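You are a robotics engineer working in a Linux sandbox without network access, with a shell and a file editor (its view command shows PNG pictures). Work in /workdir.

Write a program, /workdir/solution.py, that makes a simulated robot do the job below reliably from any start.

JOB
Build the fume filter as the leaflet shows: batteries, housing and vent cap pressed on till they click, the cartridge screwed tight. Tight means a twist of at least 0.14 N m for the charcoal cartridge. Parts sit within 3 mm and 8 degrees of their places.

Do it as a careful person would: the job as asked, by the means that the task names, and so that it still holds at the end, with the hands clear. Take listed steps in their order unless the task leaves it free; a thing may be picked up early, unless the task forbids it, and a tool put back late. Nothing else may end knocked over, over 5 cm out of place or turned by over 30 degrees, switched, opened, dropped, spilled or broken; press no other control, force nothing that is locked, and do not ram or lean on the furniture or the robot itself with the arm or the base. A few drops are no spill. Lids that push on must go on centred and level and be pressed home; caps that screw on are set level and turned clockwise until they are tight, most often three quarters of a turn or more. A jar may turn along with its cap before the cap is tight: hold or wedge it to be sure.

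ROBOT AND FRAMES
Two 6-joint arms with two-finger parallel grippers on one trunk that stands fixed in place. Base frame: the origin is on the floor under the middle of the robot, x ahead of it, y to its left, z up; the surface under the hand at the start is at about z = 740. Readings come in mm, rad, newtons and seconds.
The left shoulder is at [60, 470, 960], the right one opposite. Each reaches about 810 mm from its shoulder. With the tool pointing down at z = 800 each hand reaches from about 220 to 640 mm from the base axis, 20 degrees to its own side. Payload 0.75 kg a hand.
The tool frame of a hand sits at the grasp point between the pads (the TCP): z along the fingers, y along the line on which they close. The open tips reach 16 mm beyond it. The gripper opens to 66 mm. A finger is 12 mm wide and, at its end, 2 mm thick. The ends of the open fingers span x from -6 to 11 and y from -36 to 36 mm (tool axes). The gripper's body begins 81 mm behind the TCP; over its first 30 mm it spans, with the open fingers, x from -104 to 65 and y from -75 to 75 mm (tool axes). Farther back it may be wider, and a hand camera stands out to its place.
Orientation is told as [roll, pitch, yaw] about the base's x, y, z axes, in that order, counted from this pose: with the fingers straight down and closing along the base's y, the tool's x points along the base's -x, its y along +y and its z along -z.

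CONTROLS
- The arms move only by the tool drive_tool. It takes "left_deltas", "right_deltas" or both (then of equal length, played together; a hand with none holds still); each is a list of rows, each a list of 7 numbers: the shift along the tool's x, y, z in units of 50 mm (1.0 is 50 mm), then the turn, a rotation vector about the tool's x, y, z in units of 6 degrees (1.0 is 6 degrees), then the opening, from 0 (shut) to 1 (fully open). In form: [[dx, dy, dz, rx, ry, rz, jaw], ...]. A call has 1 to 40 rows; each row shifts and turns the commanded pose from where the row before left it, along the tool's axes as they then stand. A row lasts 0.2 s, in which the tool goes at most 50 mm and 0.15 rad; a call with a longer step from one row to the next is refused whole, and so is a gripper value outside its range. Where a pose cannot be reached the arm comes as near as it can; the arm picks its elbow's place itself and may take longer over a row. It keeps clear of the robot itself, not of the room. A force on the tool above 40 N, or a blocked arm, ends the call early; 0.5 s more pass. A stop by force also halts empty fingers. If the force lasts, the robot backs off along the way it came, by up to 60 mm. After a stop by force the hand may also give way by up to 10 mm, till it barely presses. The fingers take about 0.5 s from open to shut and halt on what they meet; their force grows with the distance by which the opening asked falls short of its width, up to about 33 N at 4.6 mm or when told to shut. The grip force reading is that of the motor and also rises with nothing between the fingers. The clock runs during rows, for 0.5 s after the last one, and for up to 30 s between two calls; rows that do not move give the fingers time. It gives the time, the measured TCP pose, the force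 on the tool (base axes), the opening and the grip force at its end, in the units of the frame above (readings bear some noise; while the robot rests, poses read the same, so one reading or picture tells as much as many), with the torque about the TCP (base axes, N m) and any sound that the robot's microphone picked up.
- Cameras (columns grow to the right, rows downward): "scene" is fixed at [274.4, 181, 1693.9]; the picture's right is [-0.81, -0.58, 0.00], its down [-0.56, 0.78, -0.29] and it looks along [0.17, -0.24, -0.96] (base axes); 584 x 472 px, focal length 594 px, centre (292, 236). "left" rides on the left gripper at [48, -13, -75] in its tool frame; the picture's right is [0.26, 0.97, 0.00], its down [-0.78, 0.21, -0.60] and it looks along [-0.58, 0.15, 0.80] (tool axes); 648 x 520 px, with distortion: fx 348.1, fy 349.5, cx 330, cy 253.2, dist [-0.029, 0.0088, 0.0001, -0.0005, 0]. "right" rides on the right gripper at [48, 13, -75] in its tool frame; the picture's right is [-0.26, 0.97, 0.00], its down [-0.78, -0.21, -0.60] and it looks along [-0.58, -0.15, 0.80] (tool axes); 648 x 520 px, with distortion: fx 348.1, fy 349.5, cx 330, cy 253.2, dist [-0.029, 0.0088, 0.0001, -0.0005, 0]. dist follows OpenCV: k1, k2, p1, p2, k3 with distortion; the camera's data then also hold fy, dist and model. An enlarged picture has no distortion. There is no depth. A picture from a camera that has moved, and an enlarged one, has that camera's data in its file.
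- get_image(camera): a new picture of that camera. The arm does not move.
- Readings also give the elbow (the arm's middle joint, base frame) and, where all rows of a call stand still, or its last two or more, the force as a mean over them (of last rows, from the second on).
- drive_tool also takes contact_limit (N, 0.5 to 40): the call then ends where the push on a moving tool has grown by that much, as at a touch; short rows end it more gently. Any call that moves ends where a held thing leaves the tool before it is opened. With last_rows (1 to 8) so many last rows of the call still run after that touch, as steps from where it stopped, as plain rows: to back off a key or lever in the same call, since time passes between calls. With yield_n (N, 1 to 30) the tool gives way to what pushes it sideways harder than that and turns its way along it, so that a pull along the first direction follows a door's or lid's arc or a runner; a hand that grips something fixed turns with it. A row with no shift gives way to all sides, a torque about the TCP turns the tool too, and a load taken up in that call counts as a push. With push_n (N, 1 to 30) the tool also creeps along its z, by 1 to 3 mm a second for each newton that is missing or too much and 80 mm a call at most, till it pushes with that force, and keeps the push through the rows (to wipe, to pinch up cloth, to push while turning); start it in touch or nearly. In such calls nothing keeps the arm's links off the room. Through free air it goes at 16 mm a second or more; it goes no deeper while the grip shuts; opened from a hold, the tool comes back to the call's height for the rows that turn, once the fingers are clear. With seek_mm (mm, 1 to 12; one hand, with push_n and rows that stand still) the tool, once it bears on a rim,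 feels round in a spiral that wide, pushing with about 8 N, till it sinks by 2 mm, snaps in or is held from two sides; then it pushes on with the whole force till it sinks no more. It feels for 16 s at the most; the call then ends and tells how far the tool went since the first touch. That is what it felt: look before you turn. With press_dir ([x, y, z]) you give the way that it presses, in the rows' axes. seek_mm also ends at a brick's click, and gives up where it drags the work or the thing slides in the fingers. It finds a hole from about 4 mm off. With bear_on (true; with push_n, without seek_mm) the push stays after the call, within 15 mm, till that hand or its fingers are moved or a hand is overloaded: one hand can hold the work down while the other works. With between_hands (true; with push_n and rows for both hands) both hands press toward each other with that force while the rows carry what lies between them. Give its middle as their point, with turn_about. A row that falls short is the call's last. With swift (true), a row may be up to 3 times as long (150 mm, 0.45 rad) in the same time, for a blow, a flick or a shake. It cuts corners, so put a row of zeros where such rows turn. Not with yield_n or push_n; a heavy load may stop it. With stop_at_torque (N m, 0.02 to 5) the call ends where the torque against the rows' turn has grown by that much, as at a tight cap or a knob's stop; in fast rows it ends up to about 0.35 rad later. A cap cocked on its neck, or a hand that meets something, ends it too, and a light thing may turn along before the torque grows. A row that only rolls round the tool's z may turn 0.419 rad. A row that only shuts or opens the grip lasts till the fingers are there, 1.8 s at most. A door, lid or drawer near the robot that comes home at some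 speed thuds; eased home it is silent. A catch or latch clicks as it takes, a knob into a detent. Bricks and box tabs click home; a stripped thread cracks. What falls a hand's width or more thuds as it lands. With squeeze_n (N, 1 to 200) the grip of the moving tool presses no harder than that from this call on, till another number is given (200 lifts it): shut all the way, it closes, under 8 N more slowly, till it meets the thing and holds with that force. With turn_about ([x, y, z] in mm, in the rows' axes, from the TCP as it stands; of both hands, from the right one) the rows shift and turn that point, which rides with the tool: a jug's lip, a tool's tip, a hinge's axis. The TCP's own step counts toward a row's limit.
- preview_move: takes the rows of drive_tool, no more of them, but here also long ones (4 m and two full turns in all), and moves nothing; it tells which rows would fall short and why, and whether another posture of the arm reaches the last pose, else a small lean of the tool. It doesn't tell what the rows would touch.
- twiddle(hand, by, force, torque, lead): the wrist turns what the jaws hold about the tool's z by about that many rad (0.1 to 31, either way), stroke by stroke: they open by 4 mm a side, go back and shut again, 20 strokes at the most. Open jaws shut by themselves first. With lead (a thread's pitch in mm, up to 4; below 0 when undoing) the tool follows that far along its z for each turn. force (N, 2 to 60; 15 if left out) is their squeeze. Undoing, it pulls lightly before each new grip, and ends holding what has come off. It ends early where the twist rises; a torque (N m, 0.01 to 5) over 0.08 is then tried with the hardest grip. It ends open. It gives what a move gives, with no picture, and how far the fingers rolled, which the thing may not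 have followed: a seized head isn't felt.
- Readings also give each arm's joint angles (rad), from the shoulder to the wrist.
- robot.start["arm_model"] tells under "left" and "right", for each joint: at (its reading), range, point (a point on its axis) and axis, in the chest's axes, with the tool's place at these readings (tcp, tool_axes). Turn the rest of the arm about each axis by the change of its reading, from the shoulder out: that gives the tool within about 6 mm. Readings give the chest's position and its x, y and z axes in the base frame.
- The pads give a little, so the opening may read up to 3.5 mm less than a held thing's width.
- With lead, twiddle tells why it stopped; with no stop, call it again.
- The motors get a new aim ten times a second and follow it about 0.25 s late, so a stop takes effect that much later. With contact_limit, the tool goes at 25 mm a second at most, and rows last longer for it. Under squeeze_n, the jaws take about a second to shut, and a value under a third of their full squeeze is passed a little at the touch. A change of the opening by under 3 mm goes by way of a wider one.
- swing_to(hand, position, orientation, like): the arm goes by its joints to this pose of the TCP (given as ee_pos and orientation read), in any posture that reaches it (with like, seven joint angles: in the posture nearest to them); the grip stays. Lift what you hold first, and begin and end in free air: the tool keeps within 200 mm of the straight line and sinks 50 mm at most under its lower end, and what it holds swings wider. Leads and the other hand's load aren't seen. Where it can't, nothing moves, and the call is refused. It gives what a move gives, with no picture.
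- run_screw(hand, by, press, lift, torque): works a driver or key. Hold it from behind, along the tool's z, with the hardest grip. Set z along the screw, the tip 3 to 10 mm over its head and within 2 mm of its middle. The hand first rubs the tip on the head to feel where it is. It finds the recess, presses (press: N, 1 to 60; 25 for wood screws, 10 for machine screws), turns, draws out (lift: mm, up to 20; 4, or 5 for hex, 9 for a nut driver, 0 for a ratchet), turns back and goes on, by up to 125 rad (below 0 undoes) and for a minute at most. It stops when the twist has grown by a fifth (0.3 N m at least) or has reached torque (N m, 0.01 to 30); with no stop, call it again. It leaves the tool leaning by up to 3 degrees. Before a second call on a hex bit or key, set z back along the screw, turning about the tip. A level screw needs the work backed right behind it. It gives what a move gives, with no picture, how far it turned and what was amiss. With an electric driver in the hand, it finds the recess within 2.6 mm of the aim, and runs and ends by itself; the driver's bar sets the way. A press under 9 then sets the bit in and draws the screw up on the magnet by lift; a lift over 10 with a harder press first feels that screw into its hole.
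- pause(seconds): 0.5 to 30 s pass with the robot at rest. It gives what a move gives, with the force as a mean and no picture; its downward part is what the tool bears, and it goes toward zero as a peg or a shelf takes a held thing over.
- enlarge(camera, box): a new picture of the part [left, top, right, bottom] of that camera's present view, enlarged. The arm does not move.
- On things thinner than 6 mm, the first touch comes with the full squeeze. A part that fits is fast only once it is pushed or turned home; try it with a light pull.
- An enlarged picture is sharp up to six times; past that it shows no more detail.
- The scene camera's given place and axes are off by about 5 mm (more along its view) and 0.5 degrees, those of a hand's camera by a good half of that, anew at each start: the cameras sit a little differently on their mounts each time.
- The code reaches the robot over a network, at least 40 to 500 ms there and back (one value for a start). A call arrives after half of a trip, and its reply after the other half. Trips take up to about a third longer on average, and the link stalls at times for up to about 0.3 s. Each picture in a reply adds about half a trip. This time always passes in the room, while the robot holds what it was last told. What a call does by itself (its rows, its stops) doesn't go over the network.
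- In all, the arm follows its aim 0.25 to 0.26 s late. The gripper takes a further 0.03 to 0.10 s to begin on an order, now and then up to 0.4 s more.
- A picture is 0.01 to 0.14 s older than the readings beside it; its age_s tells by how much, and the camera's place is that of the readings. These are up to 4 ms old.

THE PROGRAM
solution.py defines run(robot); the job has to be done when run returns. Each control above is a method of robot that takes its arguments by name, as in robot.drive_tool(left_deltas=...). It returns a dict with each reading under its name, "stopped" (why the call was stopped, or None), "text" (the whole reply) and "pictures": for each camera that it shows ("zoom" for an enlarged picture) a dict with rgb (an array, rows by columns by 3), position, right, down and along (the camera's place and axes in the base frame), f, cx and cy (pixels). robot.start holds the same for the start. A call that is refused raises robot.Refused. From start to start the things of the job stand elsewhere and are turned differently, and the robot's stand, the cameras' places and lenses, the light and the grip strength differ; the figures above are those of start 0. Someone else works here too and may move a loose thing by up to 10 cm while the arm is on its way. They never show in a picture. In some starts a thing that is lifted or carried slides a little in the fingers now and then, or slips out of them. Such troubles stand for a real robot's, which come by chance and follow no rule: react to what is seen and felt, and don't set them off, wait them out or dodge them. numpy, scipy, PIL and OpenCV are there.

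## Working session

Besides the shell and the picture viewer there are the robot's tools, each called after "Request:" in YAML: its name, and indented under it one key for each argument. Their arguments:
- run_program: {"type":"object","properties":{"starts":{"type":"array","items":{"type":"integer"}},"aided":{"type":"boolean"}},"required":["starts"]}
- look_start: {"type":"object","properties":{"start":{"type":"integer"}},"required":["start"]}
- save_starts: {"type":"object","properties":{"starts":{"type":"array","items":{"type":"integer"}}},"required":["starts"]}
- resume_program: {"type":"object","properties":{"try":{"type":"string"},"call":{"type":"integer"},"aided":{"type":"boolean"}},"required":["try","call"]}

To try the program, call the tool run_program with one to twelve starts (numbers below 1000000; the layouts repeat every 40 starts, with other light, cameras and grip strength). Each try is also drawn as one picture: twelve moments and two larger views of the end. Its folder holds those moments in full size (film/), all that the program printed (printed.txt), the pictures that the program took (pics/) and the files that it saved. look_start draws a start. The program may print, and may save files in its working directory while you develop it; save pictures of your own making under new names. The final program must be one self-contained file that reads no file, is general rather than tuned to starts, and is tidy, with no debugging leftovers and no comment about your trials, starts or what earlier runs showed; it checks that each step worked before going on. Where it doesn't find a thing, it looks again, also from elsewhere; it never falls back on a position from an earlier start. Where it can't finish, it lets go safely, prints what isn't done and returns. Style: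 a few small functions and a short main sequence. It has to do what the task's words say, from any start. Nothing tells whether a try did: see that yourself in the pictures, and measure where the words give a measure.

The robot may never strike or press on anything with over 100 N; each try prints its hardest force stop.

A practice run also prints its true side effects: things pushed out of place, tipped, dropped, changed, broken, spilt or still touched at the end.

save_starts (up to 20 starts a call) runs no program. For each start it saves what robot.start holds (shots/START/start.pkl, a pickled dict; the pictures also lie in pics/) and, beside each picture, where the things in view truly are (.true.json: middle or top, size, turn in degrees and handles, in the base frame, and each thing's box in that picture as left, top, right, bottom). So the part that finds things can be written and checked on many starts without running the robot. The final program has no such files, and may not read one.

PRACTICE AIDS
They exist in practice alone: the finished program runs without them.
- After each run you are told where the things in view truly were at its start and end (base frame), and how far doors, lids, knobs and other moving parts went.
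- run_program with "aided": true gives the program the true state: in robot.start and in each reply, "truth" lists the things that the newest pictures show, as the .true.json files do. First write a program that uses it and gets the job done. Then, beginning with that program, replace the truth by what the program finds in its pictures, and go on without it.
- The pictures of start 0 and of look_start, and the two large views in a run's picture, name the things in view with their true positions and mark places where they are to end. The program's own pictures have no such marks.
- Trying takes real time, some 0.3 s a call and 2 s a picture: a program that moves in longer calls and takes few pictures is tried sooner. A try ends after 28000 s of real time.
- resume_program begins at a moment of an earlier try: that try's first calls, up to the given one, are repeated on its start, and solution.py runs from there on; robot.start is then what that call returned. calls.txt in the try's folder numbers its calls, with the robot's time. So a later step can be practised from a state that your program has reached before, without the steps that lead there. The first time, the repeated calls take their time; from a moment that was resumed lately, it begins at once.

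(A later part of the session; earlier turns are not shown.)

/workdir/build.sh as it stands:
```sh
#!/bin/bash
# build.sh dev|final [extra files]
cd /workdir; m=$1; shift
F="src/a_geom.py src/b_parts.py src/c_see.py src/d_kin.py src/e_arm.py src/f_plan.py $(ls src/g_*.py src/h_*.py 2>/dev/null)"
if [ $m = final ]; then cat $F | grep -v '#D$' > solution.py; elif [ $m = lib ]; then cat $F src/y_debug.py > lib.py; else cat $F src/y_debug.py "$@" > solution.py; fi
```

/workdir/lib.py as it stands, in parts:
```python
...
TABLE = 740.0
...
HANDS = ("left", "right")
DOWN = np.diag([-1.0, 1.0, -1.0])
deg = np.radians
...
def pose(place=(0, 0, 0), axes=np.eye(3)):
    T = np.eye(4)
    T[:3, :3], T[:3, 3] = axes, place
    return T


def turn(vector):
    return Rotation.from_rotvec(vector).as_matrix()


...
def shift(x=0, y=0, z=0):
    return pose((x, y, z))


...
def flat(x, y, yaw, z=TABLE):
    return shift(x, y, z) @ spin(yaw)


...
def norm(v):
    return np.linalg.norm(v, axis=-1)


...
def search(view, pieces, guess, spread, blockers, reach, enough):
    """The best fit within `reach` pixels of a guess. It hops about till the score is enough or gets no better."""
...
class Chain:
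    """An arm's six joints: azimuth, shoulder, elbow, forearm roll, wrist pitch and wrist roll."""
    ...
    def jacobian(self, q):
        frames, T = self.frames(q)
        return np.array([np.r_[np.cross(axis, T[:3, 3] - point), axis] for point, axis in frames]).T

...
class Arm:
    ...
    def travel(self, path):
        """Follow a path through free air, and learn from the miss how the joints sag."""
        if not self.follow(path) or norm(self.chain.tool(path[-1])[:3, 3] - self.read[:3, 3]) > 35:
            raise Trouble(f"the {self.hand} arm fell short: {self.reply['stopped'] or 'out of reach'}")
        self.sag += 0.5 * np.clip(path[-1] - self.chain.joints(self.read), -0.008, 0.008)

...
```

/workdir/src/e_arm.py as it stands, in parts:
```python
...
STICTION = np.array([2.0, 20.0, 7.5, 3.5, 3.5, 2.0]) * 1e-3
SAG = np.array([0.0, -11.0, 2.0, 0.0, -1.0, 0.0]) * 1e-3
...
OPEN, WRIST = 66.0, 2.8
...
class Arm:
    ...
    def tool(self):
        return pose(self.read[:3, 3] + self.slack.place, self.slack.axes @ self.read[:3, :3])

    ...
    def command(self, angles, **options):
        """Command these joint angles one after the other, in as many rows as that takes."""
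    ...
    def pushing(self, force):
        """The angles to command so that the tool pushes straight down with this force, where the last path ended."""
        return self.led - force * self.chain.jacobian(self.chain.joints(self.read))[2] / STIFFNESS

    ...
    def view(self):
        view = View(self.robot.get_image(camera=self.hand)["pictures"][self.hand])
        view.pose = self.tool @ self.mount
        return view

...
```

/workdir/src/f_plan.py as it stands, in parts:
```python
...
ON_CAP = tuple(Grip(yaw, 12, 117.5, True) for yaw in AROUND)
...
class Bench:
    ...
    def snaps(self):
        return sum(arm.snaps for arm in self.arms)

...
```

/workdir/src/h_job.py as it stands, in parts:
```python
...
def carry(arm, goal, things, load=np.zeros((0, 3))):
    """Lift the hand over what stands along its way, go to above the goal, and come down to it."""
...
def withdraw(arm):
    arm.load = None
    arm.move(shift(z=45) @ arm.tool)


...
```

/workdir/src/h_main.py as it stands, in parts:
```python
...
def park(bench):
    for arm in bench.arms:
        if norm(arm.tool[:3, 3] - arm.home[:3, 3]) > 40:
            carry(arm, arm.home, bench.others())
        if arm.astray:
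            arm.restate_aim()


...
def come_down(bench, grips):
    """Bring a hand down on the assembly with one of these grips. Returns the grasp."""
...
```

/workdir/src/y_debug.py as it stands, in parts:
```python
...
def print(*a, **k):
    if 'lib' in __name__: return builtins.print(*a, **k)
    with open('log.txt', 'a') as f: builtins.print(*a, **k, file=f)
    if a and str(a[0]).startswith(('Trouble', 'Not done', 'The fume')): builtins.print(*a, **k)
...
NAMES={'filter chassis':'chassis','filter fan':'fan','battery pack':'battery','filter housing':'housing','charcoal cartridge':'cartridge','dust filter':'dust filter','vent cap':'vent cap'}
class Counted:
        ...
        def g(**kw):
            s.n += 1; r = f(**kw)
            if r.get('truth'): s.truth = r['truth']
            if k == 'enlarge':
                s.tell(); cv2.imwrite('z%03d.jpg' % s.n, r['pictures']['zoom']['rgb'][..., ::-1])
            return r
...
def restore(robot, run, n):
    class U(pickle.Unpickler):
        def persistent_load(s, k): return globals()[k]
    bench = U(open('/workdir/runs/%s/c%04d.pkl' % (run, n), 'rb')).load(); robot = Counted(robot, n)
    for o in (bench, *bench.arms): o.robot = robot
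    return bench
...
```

```bash
cd /workdir && grep -E "PLAN|sight|found (fan|chassis)|TRUTH 3 " runs/041_start49/log.txt | sed 's/  */ /g;s/^ //' | cut -c1-150 | head -16; echo; python - <<'E'
import re,glob,numpy as np
for f in sorted(glob.glob('runs/04[01]_start*/log.txt')):
    hand=None;S={}
    first=True
    for l in open(f):
        m=re.search(r'PLAN (.*?) [\d.]+([LR])',l)
        if m: hand=m[2];continue
        m=re.search(r'sight (.*?) [\d.]+ moved \[.*\| \S+ \S+ (\S+)\] slack \[.*\| \S+ \S+ (\S+)\]',l)
        if m and hand and m[1] in('chassis','housing','fan','battery'): S.setdefault((hand,m[1][:4]),[]).append(float(m[3]))
    print(f[5:17],' '.join('%s%s %.0f..%.0f'%(h,n,min(v),max(v)) for (h,n),v in sorted(S.items())))
E
```

```text
TRUTH 3 chas 341,7,0 y-2; fan 492,234,0 y-162; dust 399,208,0 y-4; batt 539,-87,0 y111; batt 461,-114,0 y88; hous 499,62,0 y65; cart 341,-166,0 y64; v
found chassis (0, 0.0) 1.34 [342.6 8.7 740.0 | 0.0 0.0 -2.0] 
found fan (0, 0.0) 1.42 [492.1 233.4 740.0 | 0.0 0.0 99.4] 
PLAN fan 0.7L8/40(1.5,1.3) True 3
#1 sight fan 0.98 moved [-1.1 0.7 0.0 | 0.0 0.0 0.0] slack [0.7 1.8 -0.3 | -1.3 2.3 -4.3]
#2 sight fan 0.91 moved [-0.1 -0.3 0.0 | 0.0 0.0 0.0] slack [0.7 1.8 -0.1 | -1.3 2.2 -4.4]
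#3 sight fan 0.92 moved [0.2 -0.3 0.0 | 0.0 0.0 0.0] slack [0.7 1.8 -0.2 | -1.3 2.0 -4.4]
#4 sight fan 0.85 moved [-0.3 -0.1 0.0 | 0.0 0.0 0.0] slack [0.7 1.8 -0.1 | -1.2 1.8 -4.4]
#7 sight chassis 0.71 moved [-0.0 -1.2 0.0 | 0.0 0.0 -8.3] slack [0.8 3.7 0.8 | -0.4 2.3 -4.4]
#9 sight chassis 0.68 moved [-2.8 0.1 0.0 | 0.0 0.0 0.0] slack [0.8 3.7 0.6 | -0.3 2.3 -4.2]
#11 sight chassis 0.72 moved [-0.0 -0.4 0.0 | 0.0 0.0 0.0] slack [0.8 3.7 0.8 | -0.2 2.3 -4.2]
#13 sight chassis 0.73 moved [-0.0 0.1 0.0 | 0.0 0.0 0.0] slack [0.8 3.7 0.7 | -0.2 2.3 -4.2]
#15 sight chassis 0.73 moved [0.4 -0.2 0.0 | 0.0 0.0 0.0] slack [0.8 3.7 0.7 | -0.1 2.2 -4.2]
#16 sight chassis 0.72 moved [-0.0 0.1 0.0 | 0.0 0.0 -0.1] slack [0.8 3.7 0.7 | -0.1 2.1 -4.2]
found chassis (0, 0.0) 1.25 [342.6 8.4 740.0 | 0.0 0.0 -2.1] 3
PLAN battery 1.8R16/40(1.4,1.0) True 34

040_start11/ Lbatt 0..0 Lchas -1..-0 Lfan 0..0 Lhous -1..-0 Rbatt -2..-2 Rchas -2..1 Rfan -2..-1
040_start14/ Lchas 0..1 Lhous 1..1 Rbatt 2..3 Rchas 0..2 Rfan 2..2
040_start15/ Lbatt -2..-0 Lchas -1..-0 Lfan -1..-1 Lhous -1..-1
040_start41/ Lbatt 3..3 Lchas 3..4 Lfan 4..4 Lhous 4..4 Rbatt -1..-1 Rchas -1..-1
040_start43/ Lchas -3..-3 Rbatt -6..-5 Rchas -5..-3 Rfan -6..-6 Rhous -4..-4
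040_start45/ Lchas 3..5 Lfan 6..6 Lhous 4..5 Rbatt -1..1 Rchas -1..4
040_start48/ Lchas 1..2 Lhous -0..1 Rbatt 0..1 Rchas -0..1 Rfan -0..-0
040_start6/l Lchas 3..4 Lfan 4..4 Lhous 4..4 Rbatt 5..7 Rchas 4..6
041_start15/ Lbatt -1..-1 Lchas -1..-0 Lfan -2..-1 Lhous -1..-1
041_start42/ Lfan -1..-1 Lhous -2..-1 Rbatt -1..2 Rchas -1..1 Rfan -0..0 Rhous 0..0
041_start44/ Lchas -3..-2 Lfan -2..-2 Lhous -4..-3 Rbatt -1..-1 Rchas -3..-0
041_start46/ Lchas 3..4 Lfan 4..5 Lhous 4..4 Rbatt 6..7 Rchas 3..6
041_start47/ Lchas -1..-1 Lhous -0..-0 Rbatt 7..8 Rchas 7..8 Rfan 7..8 Rhous 7..7
041_start49/ Lchas -4..-3 Lfan -4..-4 Lhous 3..3 Rbatt 5..6 Rchas 5..6
041_start50/ Lbatt 3..3 Lchas 1..3 Lfan 2..5 Lhous 3..3 Rbatt 2..2 Rchas 2..3
041_start52/ Lfan 1..2 Lhous 2..2 Rbatt -0..0 Rchas -1..0 Rfan -1..-0 Rhous -0..0
```

```bash
cd /workdir && grep -vE "found" runs/041_start46/log.txt | sed 's/  */ /g;s/^ //' | cut -c1-190 | grep -B9 -A7 "does not stay"; echo ....;  grep -vE "found" runs/041_start46/log.txt | sed 's/  */ /g;s/^ //' | awk '/DOWN cartridge/{p=1} p' | grep -E "stroke|TIGHT|sight chassis.* -?[1-9][0-9]*\.[0-9]\] slack|lie|Trouble|DOWN|TIPS|pressed|>>|TRUTH" | cut -c1-200 | sed 's/fan .*hous/hous/'
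```

```text
line_up [-1.4 1.7 12.5 | 0.1 -0.0 0.2]
#9 held fan 0.73 change [-0.2 -0.1 0.2 | 0.0 0.1 0.0] width 38.5
#10 sight chassis 0.76 moved [0.1 -0.2 0.0 | 0.0 0.0 0.0] slack [9.0 0.6 1.6 | -2.2 1.6 4.2]
line_up [0.5 -0.1 12.1 | 0.2 0.2 -0.0]
#11 held fan 0.76 change [0.2 0.0 -0.1 | 0.0 -0.1 -0.0] width 38.5
#12 sight chassis 0.76 moved [-0.3 0.0 0.0 | 0.0 0.0 0.0] slack [9.0 0.6 2.0 | -2.2 1.5 4.3]
DOWN fan [1.3 0.6 3.2 | 0.2 -0.2 -0.1] [-7.9, 10.7, 9.8]
#13 sight chassis 0.76 moved [0.1 0.2 0.0 | 0.0 0.0 -0.0] slack [9.0 0.6 1.9 | -2.2 1.4 4.3]
#14 lie fan 0.58 [2.1 -0.6 5.0 | -0.3 -4.8 0.8]
Trouble: the fan does not stay in its seat
TRUTH 30 chas 389,25,0 y3; fan 388,20,28 y5 TILT8; dust 374,204,0 y-128; batt 450,-179,0 y152; batt 531,-21,0 y67; hous 549,215,0 y-111; cart 339,-145,0 y31; vent 443,-103,0 y-98;
#15 held fan 0.79 change [-0.6 -0.3 -3.3 | -0.1 -8.9 0.1] width 38.9
set down [5.7 1.7 1.7 | 0.0 -0.8 -0.1] [-3.7, 6.1, 8.5]
TRUTH 41 chas 389,25,0 y3; fan 286,118,0 y32; dust 374,204,0 y-128; batt 450,-179,0 y152; batt 531,-21,0 y67; hous 549,215,0 y-111; cart 339,-145,0 y31; vent 443,-103,0 y-98;
PLAN fan 0.8L8/40(1.9,1.2) True 41
#16 sight fan 0.98 moved [0.4 0.9 0.0 | 0.0 0.0 0.0] slack [9.2 -0.8 0.7 | -1.0 2.1 4.9]
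#17 sight fan 0.94 moved [-1.1 -0.8 0.0 | 0.0 0.0 0.0] slack [9.2 -0.8 1.0 | -1.0 2.1 5.0]
....
DOWN cartridge [0.5 -0.1 5.8 | -0.2 -0.0 -0.0] [-9.4, 11.4, 1.8]
0.04 -0.01 0.05 0.03 -0.02 0.06 0.07 0.05 stroke [2.5, -3.8, -2.8] 49.6
#101 sight chassis 0.65 moved [0.7 -2.1 0.0 | 0.0 0.0 -18.7] slack [8.1 0.3 -1.1 | -2.6 1.5 3.2]
#102 lie cartridge 0.71 [-0.3 -0.1 5.3 | 0.0 -0.3 0.5]
#104 lie cartridge 0.82 [-0.0 0.2 5.6 | -0.1 -0.1 0.1]
0.04 0.06 0.11 0.05 0.06 0.06 0.07 0.04 0.07 0.08 0.04 0.08 0.05 0.06 0.02 -0.00 stroke [-4.0, 5.0, -2.2] 48.8
#105Trouble: the chassis is not where it was
TRUTH 278 chas 388,27,0 y-48; hous 388,27,11 y-48; cart 388,27,47 y70; vent 443,-103,0 y-98;
0.09 0.05 0.06 0.07 0.06 0.06 0.02 stroke [-5.4, 9.1, -1.8] 49.5
#112 lie cartridge 0.76 [-0.0 -0.2 2.3 | 0.3 -0.1 -0.4]
#114 lie cartridge 0.82 [0.1 0.1 2.6 | -0.0 -0.2 0.0]
0.05 0.06 0.04 0.06 0.07 0.04 0.10 0.03 0.05 0.01 0.00 0.01 0.02 -0.02 0.03 0.07 0.03 stroke [2.1, -2.7, -1.7] 48.6
#116 lie cartridge 0.71 [-0.1 -0.1 -0.1 | 0.3 -0.1 0.2]
#118 lie cartridge 0.84 [0.1 0.1 0.1 | -0.1 -0.1 0.8]
0.07 0.22 0.18 0.22 stroke [5.1, -5.9, -0.7] 49.0
#120 lie cartridge 0.74 [0.0 0.2 -0.3 | -0.3 -0.1 -0.1]
0.22 0.28 0.28 0.32 0.43 0.50 TIGHTEN ['0.43', '0.50'] [5.3, -7.5, 12.5] 48.4
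TRUTH 346 chas 387,28,0 y-49; hous 387,28,11 y-49; cart 387,28,43 y-21; vent 443,-103,0 y-98;
DOWN dust filter [1.4 0.3 -2.2 | 0.1 -0.2 0.0] [0.4, -2.0, 3.1]
#133 lie dust filter 0.99 [1.0 0.5 -1.9 | -0.2 0.8 -0.0]
TRUTH 373 chas 387,28,0 y-49; hous 387,28,11 y-49; cart 387,28,43 y-21; vent 443,-103,0 y-98;
DOWN vent cap [0.8 0.1 -0.1 | 0.0 0.1 0.2] [2.6, 3.8, 9.6]
#148 lie vent cap 0.98 [0.2 0.2 0.1 | 0.1 0.7 -1.4]
TRUTH 402 chas 387,28,0 y-49; hous 387,28,11 y-49; cart 387,28,43 y-21; vent 387,28,94 y-96;
>> 766.8 left ['heard: snap']
TIPS True 0.3
TRUTH 416 chas 387,28,0 y-49; hous 387,28,11 y-49; cart 387,28,43 y-21; vent 387,28,94 y-96;
```

```bash
cd /workdir && for d in runs/04[01]_*; do echo $d $(grep TRUTH $d/log.txt | tail -2 | grep -oE "(cart|vent) [-0-9,]+" | awk -F, '{print $3}' | tr '\n' ' '); done
```

```text
runs/040_start11 43 94 43 93
runs/040_start14 43 94 43 93
runs/040_start15 43 94 43 93
runs/040_start41 43 94 43 93
runs/040_start43 43 94 43 93
runs/040_start45 43 94 43 93
runs/040_start48 43 94 43 93
runs/040_start6 43 94 43 93
runs/041_start15 43 94 43 93
runs/041_start42 43 94 43 93
runs/041_start44 43 94 43 93
runs/041_start46 43 94 43 94
runs/041_start47 43 94 43 93
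runs/041_start49 0 0 0 0
runs/041_start50 43 94 43 93
runs/041_start52 43 94 43 93
```

```bash
cd /workdir && ls runs/041_start46/c*.pkl | tail -2; tail -14 runs/041_start46/log.txt | grep -v found | cut -c1-200; cat > tmp/x.py <<'E'


def run(robot):
    bench = restore(robot, '041_start46', 402); r = bench.robot
    def tell():
        r.get_image(camera='scene'); print('T', [(t['name'], t['centre'], t['foot_top_z'], t['tilt']) for t in r.truth if t['name'] in NAMES])
    tell()
    for k in range(3):
        grasp = come_down(bench, ON_CAP); arm = grasp.arm
        print('down', bench.snaps(), (arm.tool @ grasp.hold)[2, 3] - TABLE, arm.reply[arm.hand + '_contact_force'])
        if k:
            for f in (10, 20, 30):
                arm.command([arm.pushing(f)] * 2); print(f, bench.snaps(), (arm.tool @ grasp.hold)[2, 3] - TABLE, arm.reply[arm.hand + '_contact_force'])
        withdraw(arm); park(bench); tell()
E
./build.sh dev tmp/x.py
```

```text
runs/041_start46/c0373.pkl
runs/041_start46/c0402.pkl
  #149      sight chassis 0.84 moved [-0.1 -0.7 0.0 | 0.0 0.0 0.0] slack [7.8 0.6 -0.9 | -2.9 1.9 4.2]
  #150      sight chassis 0.85 moved [0.3 0.6 0.0 | 0.0 0.0 0.0] slack [7.8 0.6 -1.0 | -2.9 1.9 4.5]
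    reach chassis 7.0 [-3.1 0.5 -1.7 | 0.1 0.5 -0.0]
  #151      sight chassis 0.86 moved [0.0 -0.0 0.0 | 0.0 0.0 0.0] slack [7.8 0.6 -1.2 | -2.9 2.0 4.5]
    reach chassis 7.0 [3.0 -0.5 2.6 | -0.1 -0.4 0.1]
  #152      sight chassis 0.85 moved [0.1 -0.2 0.0 | 0.0 0.0 0.0] slack [7.8 0.6 -0.9 | -2.9 1.9 4.4]
    reach chassis 7.0 [-1.5 1.1 -0.2 | 0.2 0.3 -0.0]
      >> 766.8 left ['heard: snap']
  #153      sight chassis 0.85 moved [-0.1 0.1 0.0 | 0.0 0.0 0.0] slack [7.8 0.6 -0.9 | -2.9 1.9 4.5]
    reach chassis 4 [-1.0 -0.7 -3.2 | -0.1 0.4 -0.0]
  TIPS True 0.3
TRUTH 416 chas 387,28,0 y-49; fan 387,28,11 y-49; dust 387,28,93 y-135; batt 358,62,11 y-50; batt 417,-6,11 y-50; hous 387,28,11 y-49; cart 387,28,43 y-21; vent 387,28,94 y-96;
The fume filter is built.
```

Request:
resume_program:
  try: "041_start46"
  call: 402
  aided: true

```text
start 46: the program ran to its end; ended at 826 s after 41 calls; force stops 0; side effects: none; picture: runs/042_start46/film.png
truly, at the start (base frame, mm): filter chassis middle [389.0, 25.0, 750.0], turned 3.0 degrees; filter fan middle [525.0, 80.0, 750.0], turned 37.0 degrees; dust filter middle [374.0, 204.0, 750.0], turned -128.0 degrees; battery pack middle [450.0, -179.0, 751.0], turned 152.0 degrees; battery pack middle [531.0, -21.0, 751.0], turned 67.0 degrees; filter housing middle [549.0, 215.0, 760.0], turned -111.0 degrees; charcoal cartridge middle [339.0, -145.0, 768.0], turned 31.0 degrees; vent cap middle [443.0, -103.0, 752.0], turned -98.0 degrees; locating cone middle [338.0, 337.0, 748.0], turned 90.0 degrees; pouring gate middle [430.0, 353.0, 749.0], turned -70.0 degrees; locating cone middle [350.0, 391.0, 748.0], turned 90.0 degrees; printed tram middle [438.0, 425.0, 751.0], turned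 -98.0 degrees; locating cone middle [338.0, 445.0, 748.0], turned 90.0 degrees; parting bed middle [533.0, 405.0, 751.0], turned -87.0 degrees; filter leaflet middle [757.0, 45.0, 873.0], turned -83.0 degrees
truly, at the end (base frame, mm): filter chassis middle [387.0, 28.0, 750.0], turned -49.0 degrees; filter housing middle [387.0, 28.0, 771.0], turned -49.0 degrees; charcoal cartridge middle [387.0, 28.0, 812.0], turned -21.0 degrees; vent cap middle [387.0, 28.0, 847.0], turned -95.0 degrees; locating cone middle [338.0, 445.0, 748.0], turned 90.0 degrees; locating cone middle [350.0, 391.0, 748.0], turned 90.0 degrees; locating cone middle [338.0, 337.0, 748.0], turned 90.0 degrees; printed tram middle [438.0, 425.0, 751.0], turned -98.0 degrees; pouring gate middle [430.0, 353.0, 749.0], turned -70.0 degrees; scrap tray middle [496.0, -555.0, 753.0], turned 0.0 degrees; parting bed middle [533.0, 405.0, 751.0], turned -87.0 degrees; thumb nut middle [436.0, -765.0, 794.0], turned -90.0 degrees; long mould wall middle [411.0, 805.0, 773.0], turned -90.0 degrees; slotted block middle [388.0, 805.0, 749.0], turned -90.0 degrees; long mould wall middle [457.0, 805.0, 773.0], turned -90.0 degrees
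```

```bash
cd /workdir && grep -v sight runs/042_start46/log.txt | cut -c1-420
```

```text
T [('filter chassis', [387.0, 28.0, 750.0], [740.0, 761.0], 0), ('filter fan', [387.0, 28.0, 761.0], [751.0, 771.0], 0), ('dust filter', [387.0, 28.0, 843.0], [833.0, 853.0], 0), ('battery pack', [358.0, 62.0, 762.0], [751.0, 773.0], 0), ('battery pack', [417.0, -6.0, 762.0], [751.0, 773.0], 0), ('filter housing', [387.0, 28.0, 771.0], [751.0, 791.0], 0), ('charcoal cartridge', [387.0, 28.0, 812.0], [783.0, 840.0], 0
    reach chassis 7.0 [-1.3 -0.6 -0.7 | 0.0 0.3 -0.0]
    reach chassis 4 [-1.4 0.1 0.1 | 0.1 0.3 -0.1]
down 3 0.065025253480826 [-2.1, 3.5, 6.3]
      >> 766.6 left ['heard: snap']
T [('filter chassis', [387.0, 28.0, 750.0], [740.0, 761.0], 0), ('battery pack', [358.0, 62.0, 762.0], [751.0, 773.0], 0), ('battery pack', [417.0, -6.0, 762.0], [751.0, 773.0], 0), ('filter housing', [387.0, 28.0, 771.0], [751.0, 791.0], 0), ('charcoal cartridge', [387.0, 28.0, 812.0], [783.0, 840.0], 0), ('vent cap', [387.0, 27.0, 847.0], [834.0, 859.0], 0)]
    reach chassis 7.0 [-1.3 1.5 -3.3 | 0.4 0.4 -0.1]
    reach chassis 4 [-0.7 0.1 -3.3 | 0.1 0.2 -0.1]
down 4 0.21608936694804015 [1.1, -3.0, 10.3]
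10 4 0.11156928367324781 [3.5, -5.8, 17.3]
20 4 0.10764144252971164 [6.3, -8.9, 24.5]
30 4 -0.09235855747033384 [8.0, -10.7, 34.2]
      >> 791.5 left ['heard: pop']
T [('filter chassis', [387.0, 28.0, 750.0], [740.0, 761.0], 0), ('battery pack', [358.0, 62.0, 762.0], [751.0, 773.0], 0), ('battery pack', [417.0, -6.0, 762.0], [751.0, 773.0], 0), ('filter housing', [387.0, 28.0, 771.0], [751.0, 791.0], 0), ('charcoal cartridge', [387.0, 28.0, 812.0], [783.0, 840.0], 0), ('vent cap', [387.0, 28.0, 847.0], [834.0, 859.0], 0)]
    reach chassis 7.0 [-2.3 -0.2 -1.9 | 0.2 0.4 0.1]
    reach chassis 7.0 [-2.3 -0.5 -3.4 | -0.0 0.2 0.2]
    reach chassis 7.0 [0.9 -0.3 1.1 | -0.0 -0.1 0.2]
    reach chassis 4 [-0.8 0.8 0.2 | 0.1 0.2 -0.3]
down 4 0.15752568770801645 [0.1, 0.8, 7.8]
10 4 -0.049222300076849024 [3.9, -5.2, 17.9]
20 4 -0.05830074532013896 [3.7, -3.5, 25.2]
30 4 -0.058401827133820916 [5.2, -7.3, 32.6]
T [('filter chassis', [387.0, 28.0, 750.0], [740.0, 761.0], 0), ('battery pack', [358.0, 62.0, 762.0], [751.0, 773.0], 0), ('battery pack', [417.0, -6.0, 762.0], [751.0, 773.0], 0), ('filter housing', [387.0, 28.0, 771.0], [751.0, 791.0], 0), ('charcoal cartridge', [387.0, 28.0, 812.0], [783.0, 840.0], 0), ('vent cap', [387.0, 28.0, 847.0], [834.0, 859.0], 0)]
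```

```bash
cd /workdir && for d in runs/04[01]_*; do echo $d $(grep -E "pressed|TIPS|DOWN (vent|hous|dust)" $d/log.txt | tail -8 | sed 's/  */ /g' | awk '/DOWN/{gsub(/\[/,"",$0); for(i=1;i<=NF;i++) if($i=="|"){printf "%s z%s; ",$2,$(i-1);break}} /pressed/{printf "P%s/%s ",$2,$5} /TIPS/{printf "T%s",$3}'); done; grep -E "TRUTH" runs/040_start15/log.txt | tail -9 | grep -oE "TRUTH [0-9]+|(hous|cart|vent) [-0-9,]+ y[-0-9]+( TILT[0-9]+)?" | tr '\n' ' '; echo; grep -h ">>" runs/041_start46/log.txt; grep PLAN runs/041_start46/log.txt
```

```text
runs/040_start11 P9/10.2] P6/9.6] housing z1.5; P3/7.7] dust z3.9; vent z0.1; P6/12.6] T-1.5
runs/040_start14 P9/8.6] P3/6.5] dust z-0.6; vent z-0.2; P3/11.8] T-1.3
runs/040_start15 P30/27.0] T0.1P30/30.2] T-0.1dust z0.3; vent z-0.0; P9/12.5] T-1.9
runs/040_start41 P6/9.5] P9/8.7] housing z1.9; P3/6.0] dust z-0.1; vent z0.0; P3/9.8] T-0.5
runs/040_start43 housing z10.9; housing z11.0; housing z2.2; P3/6.4] dust z2.9; vent z0.1; P12/14.3] T-1.4
runs/040_start45 P9/9.9] P9/10.6] housing z1.8; P6/14.9] dust z-0.4; vent z0.3; P3/13.3] T-1.8
runs/040_start48 P3/8.7] housing z9.1; housing z1.7; P3/7.5] dust z-0.9; vent z0.2; P6/13.6] T-1.2
runs/040_start6 P9/9.7] P3/9.5] housing z1.7; P3/8.3] dust z-0.7; vent z-0.1; P3/8.4] T-1.3
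runs/041_start15 P12/11.3] P6/9.0] housing z1.8; P3/9.1] dust z-0.7; vent z0.8; P3/9.8] T-1.6
runs/041_start42 P6/8.6] housing z9.3; housing z1.6; P3/7.7] dust z-1.0; vent z0.3; P12/13.7] T-1.0
runs/041_start44 P9/8.0] P6/9.3] dust z0.8; vent z0.9; P3/10.4] T-1.6
runs/041_start46 P9/9.6] P12/7.5] housing z2.1; P3/7.2] dust z-2.2; vent z-0.1; T0.3
runs/041_start47 P6/12.0] P6/9.6] housing z2.2; P3/5.1] dust z3.8; vent z0.2; P6/12.8] T-1.4
runs/041_start49 P9/7.5] P6/9.2] housing z9.9; housing z16.3;
runs/041_start50 housing z10.5; housing z7.1; housing z1.8; P3/10.0] dust z-2.1; vent z0.3; P3/12.8] T-1.7
runs/041_start52 P6/8.5] dust z1.0; vent z0.5; P6/12.2] T-1.9
TRUTH 186 hous 417,39,11 y-10 cart 299,73,0 y-68 vent 509,107,0 y-114 TRUTH 262 hous 414,43,12 y-13 cart 414,43,47 y-116 vent 509,107,0 y-114 TRUTH 301 hous 414,43,11 y-13 cart 414,43,46 y-115 vent 509,107,0 y-114 TRUTH 340 hous 414,43,11 y-13 cart 414,43,46 y-115 vent 509,107,0 y-114 TRUTH 379 hous 414,43,11 y-13 cart 414,43,46 y-115 vent 509,107,0 y-114 TRUTH 435 hous 414,43,11 y-14 cart 414,43,43 y-91 vent 509,107,0 y-114 TRUTH 470 hous 414,43,11 y-14 cart 414,43,43 y-91 vent 509,107,0 y-114 TRUTH 495 hous 414,43,11 y-14 cart 414,43,43 y-91 vent 414,43,94 y-104 TRUTH 512 hous 414,43,11 y-14 cart 414,43,43 y-91 vent 414,43,93 y-104 
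      >> 177.8 right ['heard: snap']
      >> 245.6 right ['heard: snap']
      >> 316.6 left ['heard: snap']
      >> 766.8 left ['heard: snap']
PLAN fan 2.5L16/40(1.0,1.3) True 3
PLAN fan 0.8L8/40(1.9,1.2) True 41
PLAN battery 2.1R16/40(1.3,1.1) True 71
PLAN battery 4.7R32/40(1.1,1.0) True 103
PLAN housing 1.6L8/56(1.1,1.1) True 141
PLAN cartridge 5.1R24/50(2.0,1.1)[348,-143>290,125] False 178
PLAN cartridge 1.4L0/50(1.8,1.0) True 198
PLAN dust filter 0.4L16/34(2.1,1.3) True 346
PLAN vent cap 0.7R16/50(1.6,1.2) True 373
```

```bash
cd /workdir && cat > tmp/x.py <<'E'


def run(robot):
    bench = restore(robot, '041_start46', 402); r = bench.robot
    def tell():
        r.get_image(camera='scene'); print('T', [(t['name'][:12], t['centre'], t['foot_top_z'], t['yaw']) for t in r.truth if t['name'] in ('filter housing', 'charcoal cartridge', 'vent cap')])
    tell()
    for k in range(2):
        grasp = come_down(bench, [g._replace(tips=g.tips + 3) for g in ON_CAP]); arm = grasp.arm
        print('down', bench.snaps(), (arm.tool @ grasp.hold)[2, 3] - TABLE, arm.reply[arm.hand + '_contact_force'])
        for f in range(3, 31, 3):
            arm.command([arm.pushing(f)] * 2); print(f, bench.snaps(), '%.2f' % ((arm.tool @ grasp.hold)[2, 3] - TABLE), arm.reply[arm.hand + '_contact_force'])
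            if bench.snaps() > 3 + k: break
        r.get_image(camera=arm.hand)
        withdraw(arm); park(bench); tell()
    arm.jaw = OPEN
    for a in (50,):
        goal = flat(*bench.base.pose[:2, 3], 0, TABLE + 110) @ pose(axes=turn((0, -deg(a), 0)) @ DOWN) @ shift(-35, 0, -50)
        carry(arm, goal, [bench.base]); cv2.imwrite('side.png', arm.view().rgb[..., ::-1])
    park(bench)
E
./build.sh dev tmp/x.py
```

```text
(no output)
```

Request:
resume_program:
  try: "041_start46"
  call: 402
  aided: true

```text
start 46: the program ran to its end; ended at 835 s after 50 calls; force stops 0; side effects: none; picture: runs/043_start46/film.png
truly, at the start (base frame, mm): filter chassis middle [389.0, 25.0, 750.0], turned 3.0 degrees; filter fan middle [525.0, 80.0, 750.0], turned 37.0 degrees; dust filter middle [374.0, 204.0, 750.0], turned -128.0 degrees; battery pack middle [450.0, -179.0, 751.0], turned 152.0 degrees; battery pack middle [531.0, -21.0, 751.0], turned 67.0 degrees; filter housing middle [549.0, 215.0, 760.0], turned -111.0 degrees; charcoal cartridge middle [339.0, -145.0, 768.0], turned 31.0 degrees; vent cap middle [443.0, -103.0, 752.0], turned -98.0 degrees; locating cone middle [338.0, 337.0, 748.0], turned 90.0 degrees; pouring gate middle [430.0, 353.0, 749.0], turned -70.0 degrees; locating cone middle [350.0, 391.0, 748.0], turned 90.0 degrees; printed tram middle [438.0, 425.0, 751.0], turned -98.0 degrees; locating cone middle [338.0, 445.0, 748.0], turned 90.0 degrees; parting bed middle [533.0, 405.0, 751.0], turned -87.0 degrees; filter leaflet middle [757.0, 45.0, 873.0], turned -83.0 degrees
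truly, at the end (base frame, mm): filter chassis middle [387.0, 28.0, 750.0], turned -49.0 degrees; filter housing middle [387.0, 28.0, 771.0], turned -49.0 degrees; charcoal cartridge middle [387.0, 28.0, 812.0], turned -21.0 degrees; vent cap middle [387.0, 28.0, 846.0], turned -96.0 degrees; locating cone middle [338.0, 445.0, 748.0], turned 90.0 degrees; locating cone middle [350.0, 391.0, 748.0], turned 90.0 degrees; locating cone middle [338.0, 337.0, 748.0], turned 90.0 degrees; printed tram middle [438.0, 425.0, 751.0], turned -98.0 degrees; pouring gate middle [430.0, 353.0, 749.0], turned -70.0 degrees; scrap tray middle [496.0, -555.0, 753.0], turned 0.0 degrees; parting bed middle [533.0, 405.0, 751.0], turned -87.0 degrees; thumb nut middle [436.0, -765.0, 794.0], turned -90.0 degrees; long mould wall middle [411.0, 805.0, 773.0], turned -90.0 degrees; slotted block middle [388.0, 805.0, 749.0], turned -90.0 degrees; long mould wall middle [457.0, 805.0, 773.0], turned -90.0 degrees
[ WARN:0@115.374] global loadsave.cpp:1063 imwrite_ Unsupported depth image for selected encoder is fallbacked to CV_8U.
```

```bash
cd /workdir && grep -v -E "sight|reach" runs/043_start46/log.txt | cut -c1-300
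```

```text
T [('filter housi', [387.0, 28.0, 771.0], [751.0, 791.0], -49.0), ('charcoal car', [387.0, 28.0, 812.0], [783.0, 840.0], -21.0), ('vent cap', [387.0, 28.0, 847.0], [834.0, 859.0], -96.0)]
down 3 -2.97992604854619 [1.5, -2.2, 7.2]
3 3 -3.08 [0.0, -1.2, 9.5]
      >> 773.4 left ['heard: snap']
6 4 -4.08 [1.0, -2.5, 13.3]
T [('filter housi', [387.0, 28.0, 771.0], [751.0, 791.0], -49.0), ('charcoal car', [387.0, 28.0, 812.0], [783.0, 840.0], -21.0), ('vent cap', [387.0, 28.0, 846.0], [833.0, 858.0], -96.0)]
down 4 -2.8241536963327007 [1.2, -1.6, 6.3]
3 4 -2.93 [-3.1, 4.1, 7.3]
6 4 -2.93 [-2.5, 2.9, 9.4]
9 4 -2.93 [1.3, -1.5, 13.5]
12 4 -2.93 [-3.0, 3.3, 14.8]
15 4 -3.03 [0.2, -1.1, 18.1]
18 4 -3.03 [3.4, -6.1, 23.2]
21 4 -3.04 [4.4, -6.5, 23.7]
24 4 -3.04 [7.4, -10.3, 28.0]
27 4 -3.04 [8.5, -11.1, 29.7]
      >> 811.2 left ['heard: pop']
30 4 -3.04 [-1.2, 0.6, 24.7]
T [('filter housi', [387.0, 28.0, 771.0], [751.0, 791.0], -49.0), ('charcoal car', [387.0, 28.0, 812.0], [783.0, 840.0], -21.0), ('vent cap', [387.0, 28.0, 846.0], [833.0, 858.0], -96.0)]
```

```bash
cd /workdir && cat > tr1.py <<'E'
from lib import *
import glob
np.set_printoptions(precision=1,suppress=True)
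def recs(run):
    f=open(run+'/travel.pkl','rb');R=[]
    try:
        while 1:R.append(pickle.load(f))
    except EOFError: return R
if __name__=='__main__':
  for run in sorted(glob.glob('runs/041_start*')):
    R=recs(run)
    for hand in HANDS:
        D=[];S=[]
        for h,path,led,sag,q,load in R:
            if h!=hand: continue
            s=np.tanh((path[-1]-path[-2])/1e-3); D.append(led-q); S.append(s)
        if len(D)<15: continue
        D=np.array(D)*1e3;S=np.array(S); out=[]
        for j in range(6):
            m=(np.abs(S[:,j])>0.9)&(np.abs(D[:,j])<60)
            A=np.c_[S[m,j],np.ones(m.sum())]; c=np.linalg.lstsq(A,D[m,j],rcond=None)[0]; out.append('%5.1f %5.1f (%3.1f)'%(*c,np.std(D[m,j]-A@c)))
        print(run[9:],hand[0],len(D),' | '.join(out))
E
./build.sh lib; python tr1.py
```

```text
start15 l 137  -0.2   2.3 (4.6) |  20.6 -12.6 (6.8) |   6.5   4.8 (7.4) |   3.9  -2.9 (5.8) |   4.8  -2.7 (6.3) |   1.9   4.7 (7.6)
start42 l 21  -2.9   7.3 (1.4) |  20.3  -8.3 (8.5) |   4.3   1.3 (5.3) |   5.6  -1.7 (6.4) |   4.4   0.9 (4.5) |   3.2   3.6 (6.8)
start42 r 129   2.7   1.7 (3.2) |  18.2  -6.9 (10.5) |   7.4   1.8 (8.5) |   4.2   3.9 (5.5) |   4.2  -5.3 (4.9) |   2.8  -5.2 (7.8)
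start44 l 88   0.1   3.1 (5.5) |  20.4 -10.9 (7.1) |   5.7  -0.2 (6.8) |   5.8  -8.5 (5.6) |   4.3  -1.5 (4.7) |   3.1   9.7 (11.7)
start44 r 48   1.0   1.3 (5.3) |  20.3 -14.4 (8.0) |   4.7   3.3 (7.5) |   3.5  -6.0 (7.0) |   3.6  -3.4 (5.3) |   1.8   6.1 (6.7)
start46 l 106   1.3   2.1 (4.5) |  18.7 -11.1 (8.7) |   6.7   2.5 (8.5) |   3.3   6.4 (4.6) |   3.7  -5.4 (6.1) |   2.3   0.1 (9.4)
start46 r 57  -0.2   3.5 (5.6) |  18.9 -11.6 (6.6) |   5.0   5.0 (6.6) |   2.8  -2.6 (7.0) |   3.8  -4.6 (5.2) |   1.3   4.4 (7.0)
start47 l 25  -0.5   3.2 (4.6) |  19.8 -10.6 (8.2) |   4.2   3.8 (5.2) |   4.3  -1.6 (6.2) |   2.8  -6.2 (3.7) |   0.8   1.5 (7.7)
start47 r 120   1.3   3.6 (4.2) |  19.8  -8.5 (8.3) |   6.2   1.9 (5.6) |   3.4  -1.7 (6.1) |   3.7  -7.1 (4.1) |   2.1   0.3 (7.1)
start49 l 51   2.8  -0.7 (3.3) |  23.3 -11.0 (8.8) |   2.2  10.3 (10.8) |   4.8  -1.3 (6.1) |   0.8  -7.0 (6.0) |   3.7  -0.5 (5.8)
start49 r 40  -0.4   2.2 (4.9) |  19.1 -11.2 (8.7) |   5.9   1.1 (5.1) |   4.3  -3.5 (5.5) |   2.7  -4.3 (3.7) |   1.6   2.7 (6.7)
start50 l 163   2.6  -2.2 (5.9) |  19.3 -19.6 (9.7) |   1.7  17.2 (14.0) |   4.0  -5.1 (6.2) |   3.8 -14.1 (7.8) |   2.8   2.0 (6.0)
start50 r 37   1.9   1.1 (4.6) |  19.3 -15.3 (7.3) |   6.2   4.1 (5.5) |   5.8  -8.4 (8.8) |   5.6  -3.6 (4.4) |   3.8   5.8 (6.5)
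start52 l 36   0.7   2.2 (4.2) |  18.9  -8.9 (8.2) |   5.5  -0.5 (5.0) |   5.1   0.5 (4.3) |   3.6  -3.4 (4.1) |   1.2   1.2 (6.9)
start52 r 131   2.2   0.0 (2.7) |  18.9 -17.1 (10.6) |   4.9   2.5 (9.7) |   4.1   0.2 (6.0) |   4.4  -2.3 (4.8) |   2.9  -1.3 (6.4)
```

```bash
cd /workdir && cat > tr2.py <<'E'
from tr1 import *
R=recs('runs/041_start46')
for h,path,led,sag,q,load in R[-48:-14]:
    s=np.tanh((path[-1]-path[-2])/1e-3)
    print(h[0],len(path)-1,' | '.join('%6.1f %4.1f %5.1f %5.1f'%((path[-1]-path[0])[j]*1e3,s[j],(led-q)[j]*1e3,(q-path[-1])[j]*1e3) for j in (0,1,2,4)))
E
python tr2.py
```

```text
l 1    0.5  0.4   0.2  -0.5 |   -1.6 -0.9 -33.2  -4.2 |   -8.9 -1.0 -16.5   9.3 |    5.4  1.0   3.8  -3.6
l 40   -2.0  0.0  -1.0   0.1 |   -3.7  0.0 -18.5   1.5 |   10.3  0.0   4.2  -7.9 |   -6.9  0.0  -7.0   5.5
l 3   -0.0  0.0  -2.2   1.3 |  -48.7 -1.0 -37.6  -0.1 |  -81.2 -1.0   3.3 -10.5 |  129.7  1.0  -5.5   4.8
l 25 -896.0 -1.0  12.0 -15.6 | -1296.9 -1.0 -14.8 -22.9 | 1530.3  1.0  11.0   0.7 | -276.3 -0.8  -1.0  -8.4
l 19  913.5  1.0   1.6   2.9 | 1306.6  1.0  16.7 -10.3 | -1529.8 -1.0 -15.9  12.3 |  301.8  1.0   0.8  -0.0
l 5    2.1  0.4   0.9   0.9 |   29.7  1.0  -2.9  13.3 |   56.3  1.0  18.8 -11.4 |  -94.3 -1.0 -17.5  11.4
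l 1   -5.0 -1.0  -3.3   1.9 |   -7.0 -1.0 -31.5  -2.2 |   -3.8 -1.0 -10.1   6.5 |    1.6  0.9   0.5  -3.9
l 5   -1.9 -0.4   1.7  -2.8 |   41.6  1.0   5.3   2.2 |   43.1  1.0   6.1   2.0 |  -84.3 -1.0  -7.6  -0.6
l 1   -1.2 -0.8   0.2  -0.9 |   -6.7 -1.0 -35.4   1.7 |   -1.2 -0.8  -2.9  -3.7 |    4.0  1.0  -3.9   3.0
l 40   -0.4  0.0   0.5   0.9 |   -0.0  0.0 -11.8  -2.7 |    8.2  0.0   0.7   0.7 |   -7.4  0.0  -2.5  -3.3
l 40    2.0  0.0   1.0  -0.0 |    0.3  0.0 -10.9  -2.3 |    8.2  0.0   0.7   0.4 |   -8.6  0.0  -5.4   1.2
l 4   -0.0  0.0   1.2  -0.2 |  -53.1 -1.0 -37.7   5.7 |  -53.6 -1.0   0.7  -7.4 |  106.6  1.0  -4.5   3.2
l 2   -0.0  0.0   0.6   0.5 |  -20.2 -1.0 -45.4  10.6 |  -44.0 -1.0  13.6 -16.5 |   64.1  1.0 -11.2   8.3
l 24 -893.4 -1.0  10.0 -11.2 | -1296.4 -1.0 -25.7 -13.1 | 1516.8  1.0  21.1  -5.1 | -291.3 -0.8  -1.6 -11.8
l 13  662.3  1.0   4.9   1.9 |  645.9  1.0   9.9  -4.7 | -379.9 -1.0   7.8  -4.2 | -478.2 -1.0 -16.8   6.9
l 4   -1.9 -0.4   5.4  -2.4 |  161.0  1.0  15.5  -8.0 |   70.0  1.0  13.3   7.4 | -229.0 -1.0 -17.4   4.1
l 5   11.6  1.0  11.0  -3.9 |  113.5  1.0  17.9  -6.4 |  -34.8 -1.0  -2.9   4.9 |  -72.6 -1.0 -19.9   4.6
l 1    4.4  1.0  11.8  -2.8 |    5.8  1.0  15.0  -0.3 |   -3.7 -1.0  -2.3   1.9 |   -5.7 -1.0 -12.8  -4.9
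l 3    2.3  0.6  10.0  -0.3 |   44.6  1.0  16.3  -1.4 |   -1.6 -0.7  -0.2   1.2 |  -39.9 -1.0 -16.6   1.4
l 2   -0.0  0.0   8.6   0.0 |  -40.8 -1.0 -17.9  -6.6 |   -1.2 -0.7   2.2  -2.1 |   42.0  1.0 -14.8   5.9
l 6   -0.0  0.0   3.1   5.5 | -241.3 -1.0 -21.0  -0.2 |  -85.0 -1.0   2.1  -3.0 |  326.4  1.0  -6.5  -5.3
l 11  390.6  1.0   0.5   7.4 |  474.3  1.0  10.7   8.2 | -771.4 -1.0 -10.6  11.2 |  332.7  1.0  -5.5  -3.7
l 1   -7.4 -1.0  -3.7   3.8 |   -0.0 -0.0  -5.0  -0.3 |    0.9  0.7   2.8   6.8 |  -16.5 -1.0 -10.6  -3.7
l 6 -153.4 -1.0  -4.7   2.9 |  -57.0 -1.0 -29.1   4.2 |  125.0  1.0   8.9  -0.7 | -104.5 -1.0 -16.3   3.9
l 1   -2.9 -1.0  -3.1  -0.1 |    0.9  0.7   8.9  -1.3 |    5.8  1.0   4.8   3.7 |  -14.1 -1.0 -12.0  -2.4
l 4   -0.0  0.0  -0.7  -0.5 |  -54.6 -1.0 -30.3   4.0 |  -62.5 -1.0  -4.5  -3.8 |  116.7  1.0  -8.3   2.1
l 18 -905.9 -1.0  10.0 -12.9 | -1062.5 -1.0 -20.2  -8.2 | 1132.0  1.0  15.7  -7.1 |  155.1  0.8   5.5 -13.3
r 16  810.9  1.0   4.4   2.1 |  929.6  1.0   8.4   2.9 | -878.3 -1.0   2.4  -7.2 | -363.3 -1.0 -10.5   2.3
r 5   -2.1 -0.4   0.8   1.8 |  127.8  1.0   8.0   1.8 |   84.0  1.0  11.7   2.1 | -204.9 -1.0  -9.2  -0.1
r 4    6.5  0.9   2.2   2.2 |   76.3  1.0   7.5   1.4 |  -55.4 -1.0   0.5  -2.8 |  -33.0 -1.0  -9.9   0.6
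r 3   -0.7 -0.2  -1.3   2.2 |   45.2  1.0   6.8   1.4 |    8.8  1.0  13.8   0.1 |  -54.7 -1.0  -3.9  -5.8
r 1   -2.5 -1.0  -5.2   3.6 |   -3.5 -1.0 -33.3   0.8 |    3.3  1.0  12.7   1.4 |    2.4  1.0   0.9  -0.7
r 2   -0.0  0.0  -0.9  -0.6 |  -31.4 -1.0 -36.5   3.6 |   -1.2 -0.7   0.5  -0.0 |   32.0  1.0   4.1  -3.4
r 7   -0.0  0.0   0.8  -2.0 | -206.1 -1.0 -29.9  -4.8 | -106.2 -1.0  -2.9   1.3 |  308.5  1.0   1.6   0.8
```

```bash
cd /workdir && cat > tr3.py <<'E'
from tr1 import *
np.set_printoptions(precision=2,suppress=True)
data=[]
for run in sorted(glob.glob('runs/041_start*')):
    R=recs(run)
    for hand in HANDS:
        ch=Chain((60,470 if hand=='left' else -470,960),-1 if hand=='left' else 1)
        data.append([(np.tanh((p[-1]-p[-2])/1e-3),led-q,ch.jacobian(q),norm(ch.tool(p[-1])[:3,3]-ch.tool(p[0])[:3,3]),len(p)) for h,p,led,sag,q,load in R if h==hand])
def ev(a,b,clip=0.008,ST=STICTION,leak=0):
    E=[]
    for seq in data:
        sag=SAG.copy();st=ST.copy()
        for s,lag,J,d,n in seq:
            e=lag-sag-st*s
            E.append((d,n,*(J@e)[:3]))
            e=np.clip(e,-clip,clip); sag+=a*e; st+=b*e*s+leak*(ST-st)
    E=np.array(E); sm=(E[:,0]<8)&(E[:,1]<5); mid=(E[:,0]>8)&(E[:,0]<70)
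    f=lambda m:'xy %.2f z %.2f (p90 %.2f %.2f)'%(np.median(norm(E[m,2:4])),np.median(abs(E[m,4])),np.percentile(norm(E[m,2:4]),90),np.percentile(abs(E[m,4]),90))
    return 'small '+f(sm)+'  mid '+f(mid)
for a,b,c,l in ((0.5,0,.008,0),(0.5,0,.02,0),(0.7,0,.02,0),(0.3,0,.02,0),(0.35,0.35,.008,0),(0.5,0.1,.02,0),(0.5,0.25,.02,0),(0.5,0.25,.02,.3),(0.6,0.2,.02,.3),(0.7,0.15,.02,.3),(0.85,0,.02,0)):
    print(a,b,c,l,ev(a,b,c,leak=l))
for ST in ([0,20,7.5,3.5,3.5,2],[1,18,5,3.5,3.5,2],[1,17,7.5,3.5,3.5,2],[2,20,9,3.5,3.5,2],[2,22,7.5,3.5,3.5,2],[3,20,7.5,3.5,3.5,2],[2,20,7.5,2,2,2],[2,20,7.5,5,5,2]):
    print(ST,ev(0.6,0,.02,np.array(ST)*1e-3))
E
python tr3.py
```

```text
0.5 0 0.008 0 small xy 1.06 z 1.12 (p90 1.97 2.98)  mid xy 1.08 z 1.41 (p90 2.43 4.60)
0.5 0 0.02 0 small xy 1.05 z 1.13 (p90 1.97 3.01)  mid xy 1.09 z 1.48 (p90 2.45 4.08)
0.7 0 0.02 0 small xy 1.03 z 1.09 (p90 1.94 2.88)  mid xy 1.11 z 1.34 (p90 2.34 4.34)
0.3 0 0.02 0 small xy 1.11 z 1.29 (p90 2.14 3.55)  mid xy 1.16 z 1.52 (p90 2.53 4.30)
0.35 0.35 0.008 0 small xy 1.25 z 1.34 (p90 2.98 4.18)  mid xy 1.50 z 1.57 (p90 3.54 5.59)
0.5 0.1 0.02 0 small xy 1.26 z 1.44 (p90 2.63 4.65)  mid xy 1.47 z 1.83 (p90 3.36 6.01)
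0.5 0.25 0.02 0 small xy 1.39 z 1.52 (p90 3.29 5.84)  mid xy 1.60 z 1.67 (p90 4.13 6.55)
0.5 0.25 0.02 0.3 small xy 1.12 z 1.26 (p90 2.35 4.35)  mid xy 1.33 z 1.29 (p90 3.08 4.87)
0.6 0.2 0.02 0.3 small xy 1.11 z 1.27 (p90 2.22 4.10)  mid xy 1.28 z 1.32 (p90 2.99 4.72)
0.7 0.15 0.02 0.3 small xy 1.03 z 1.19 (p90 2.12 3.71)  mid xy 1.24 z 1.35 (p90 2.85 4.72)
0.85 0 0.02 0 small xy 1.08 z 1.13 (p90 2.02 2.90)  mid xy 1.14 z 1.31 (p90 2.36 4.35)
[0, 20, 7.5, 3.5, 3.5, 2] small xy 1.39 z 1.09 (p90 2.73 2.99)  mid xy 1.34 z 1.42 (p90 2.87 4.27)
[1, 18, 5, 3.5, 3.5, 2] small xy 1.21 z 1.47 (p90 2.29 4.14)  mid xy 1.45 z 2.01 (p90 2.84 5.97)
[1, 17, 7.5, 3.5, 3.5, 2] small xy 1.25 z 1.71 (p90 2.32 5.12)  mid xy 1.27 z 2.08 (p90 2.79 6.31)
[2, 20, 9, 3.5, 3.5, 2] small xy 1.21 z 1.38 (p90 2.37 3.45)  mid xy 1.25 z 1.47 (p90 2.72 4.13)
[2, 22, 7.5, 3.5, 3.5, 2] small xy 1.00 z 1.06 (p90 2.05 2.60)  mid xy 1.09 z 1.28 (p90 2.37 3.76)
[3, 20, 7.5, 3.5, 3.5, 2] small xy 0.95 z 1.09 (p90 1.90 2.99)  mid xy 1.08 z 1.42 (p90 2.35 4.27)
[2, 20, 7.5, 2, 2, 2] small xy 1.01 z 1.08 (p90 2.01 3.02)  mid xy 1.12 z 1.39 (p90 2.50 4.19)
[2, 20, 7.5, 5, 5, 2] small xy 1.08 z 1.10 (p90 2.04 3.03)  mid xy 1.15 z 1.44 (p90 2.48 4.32)
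```

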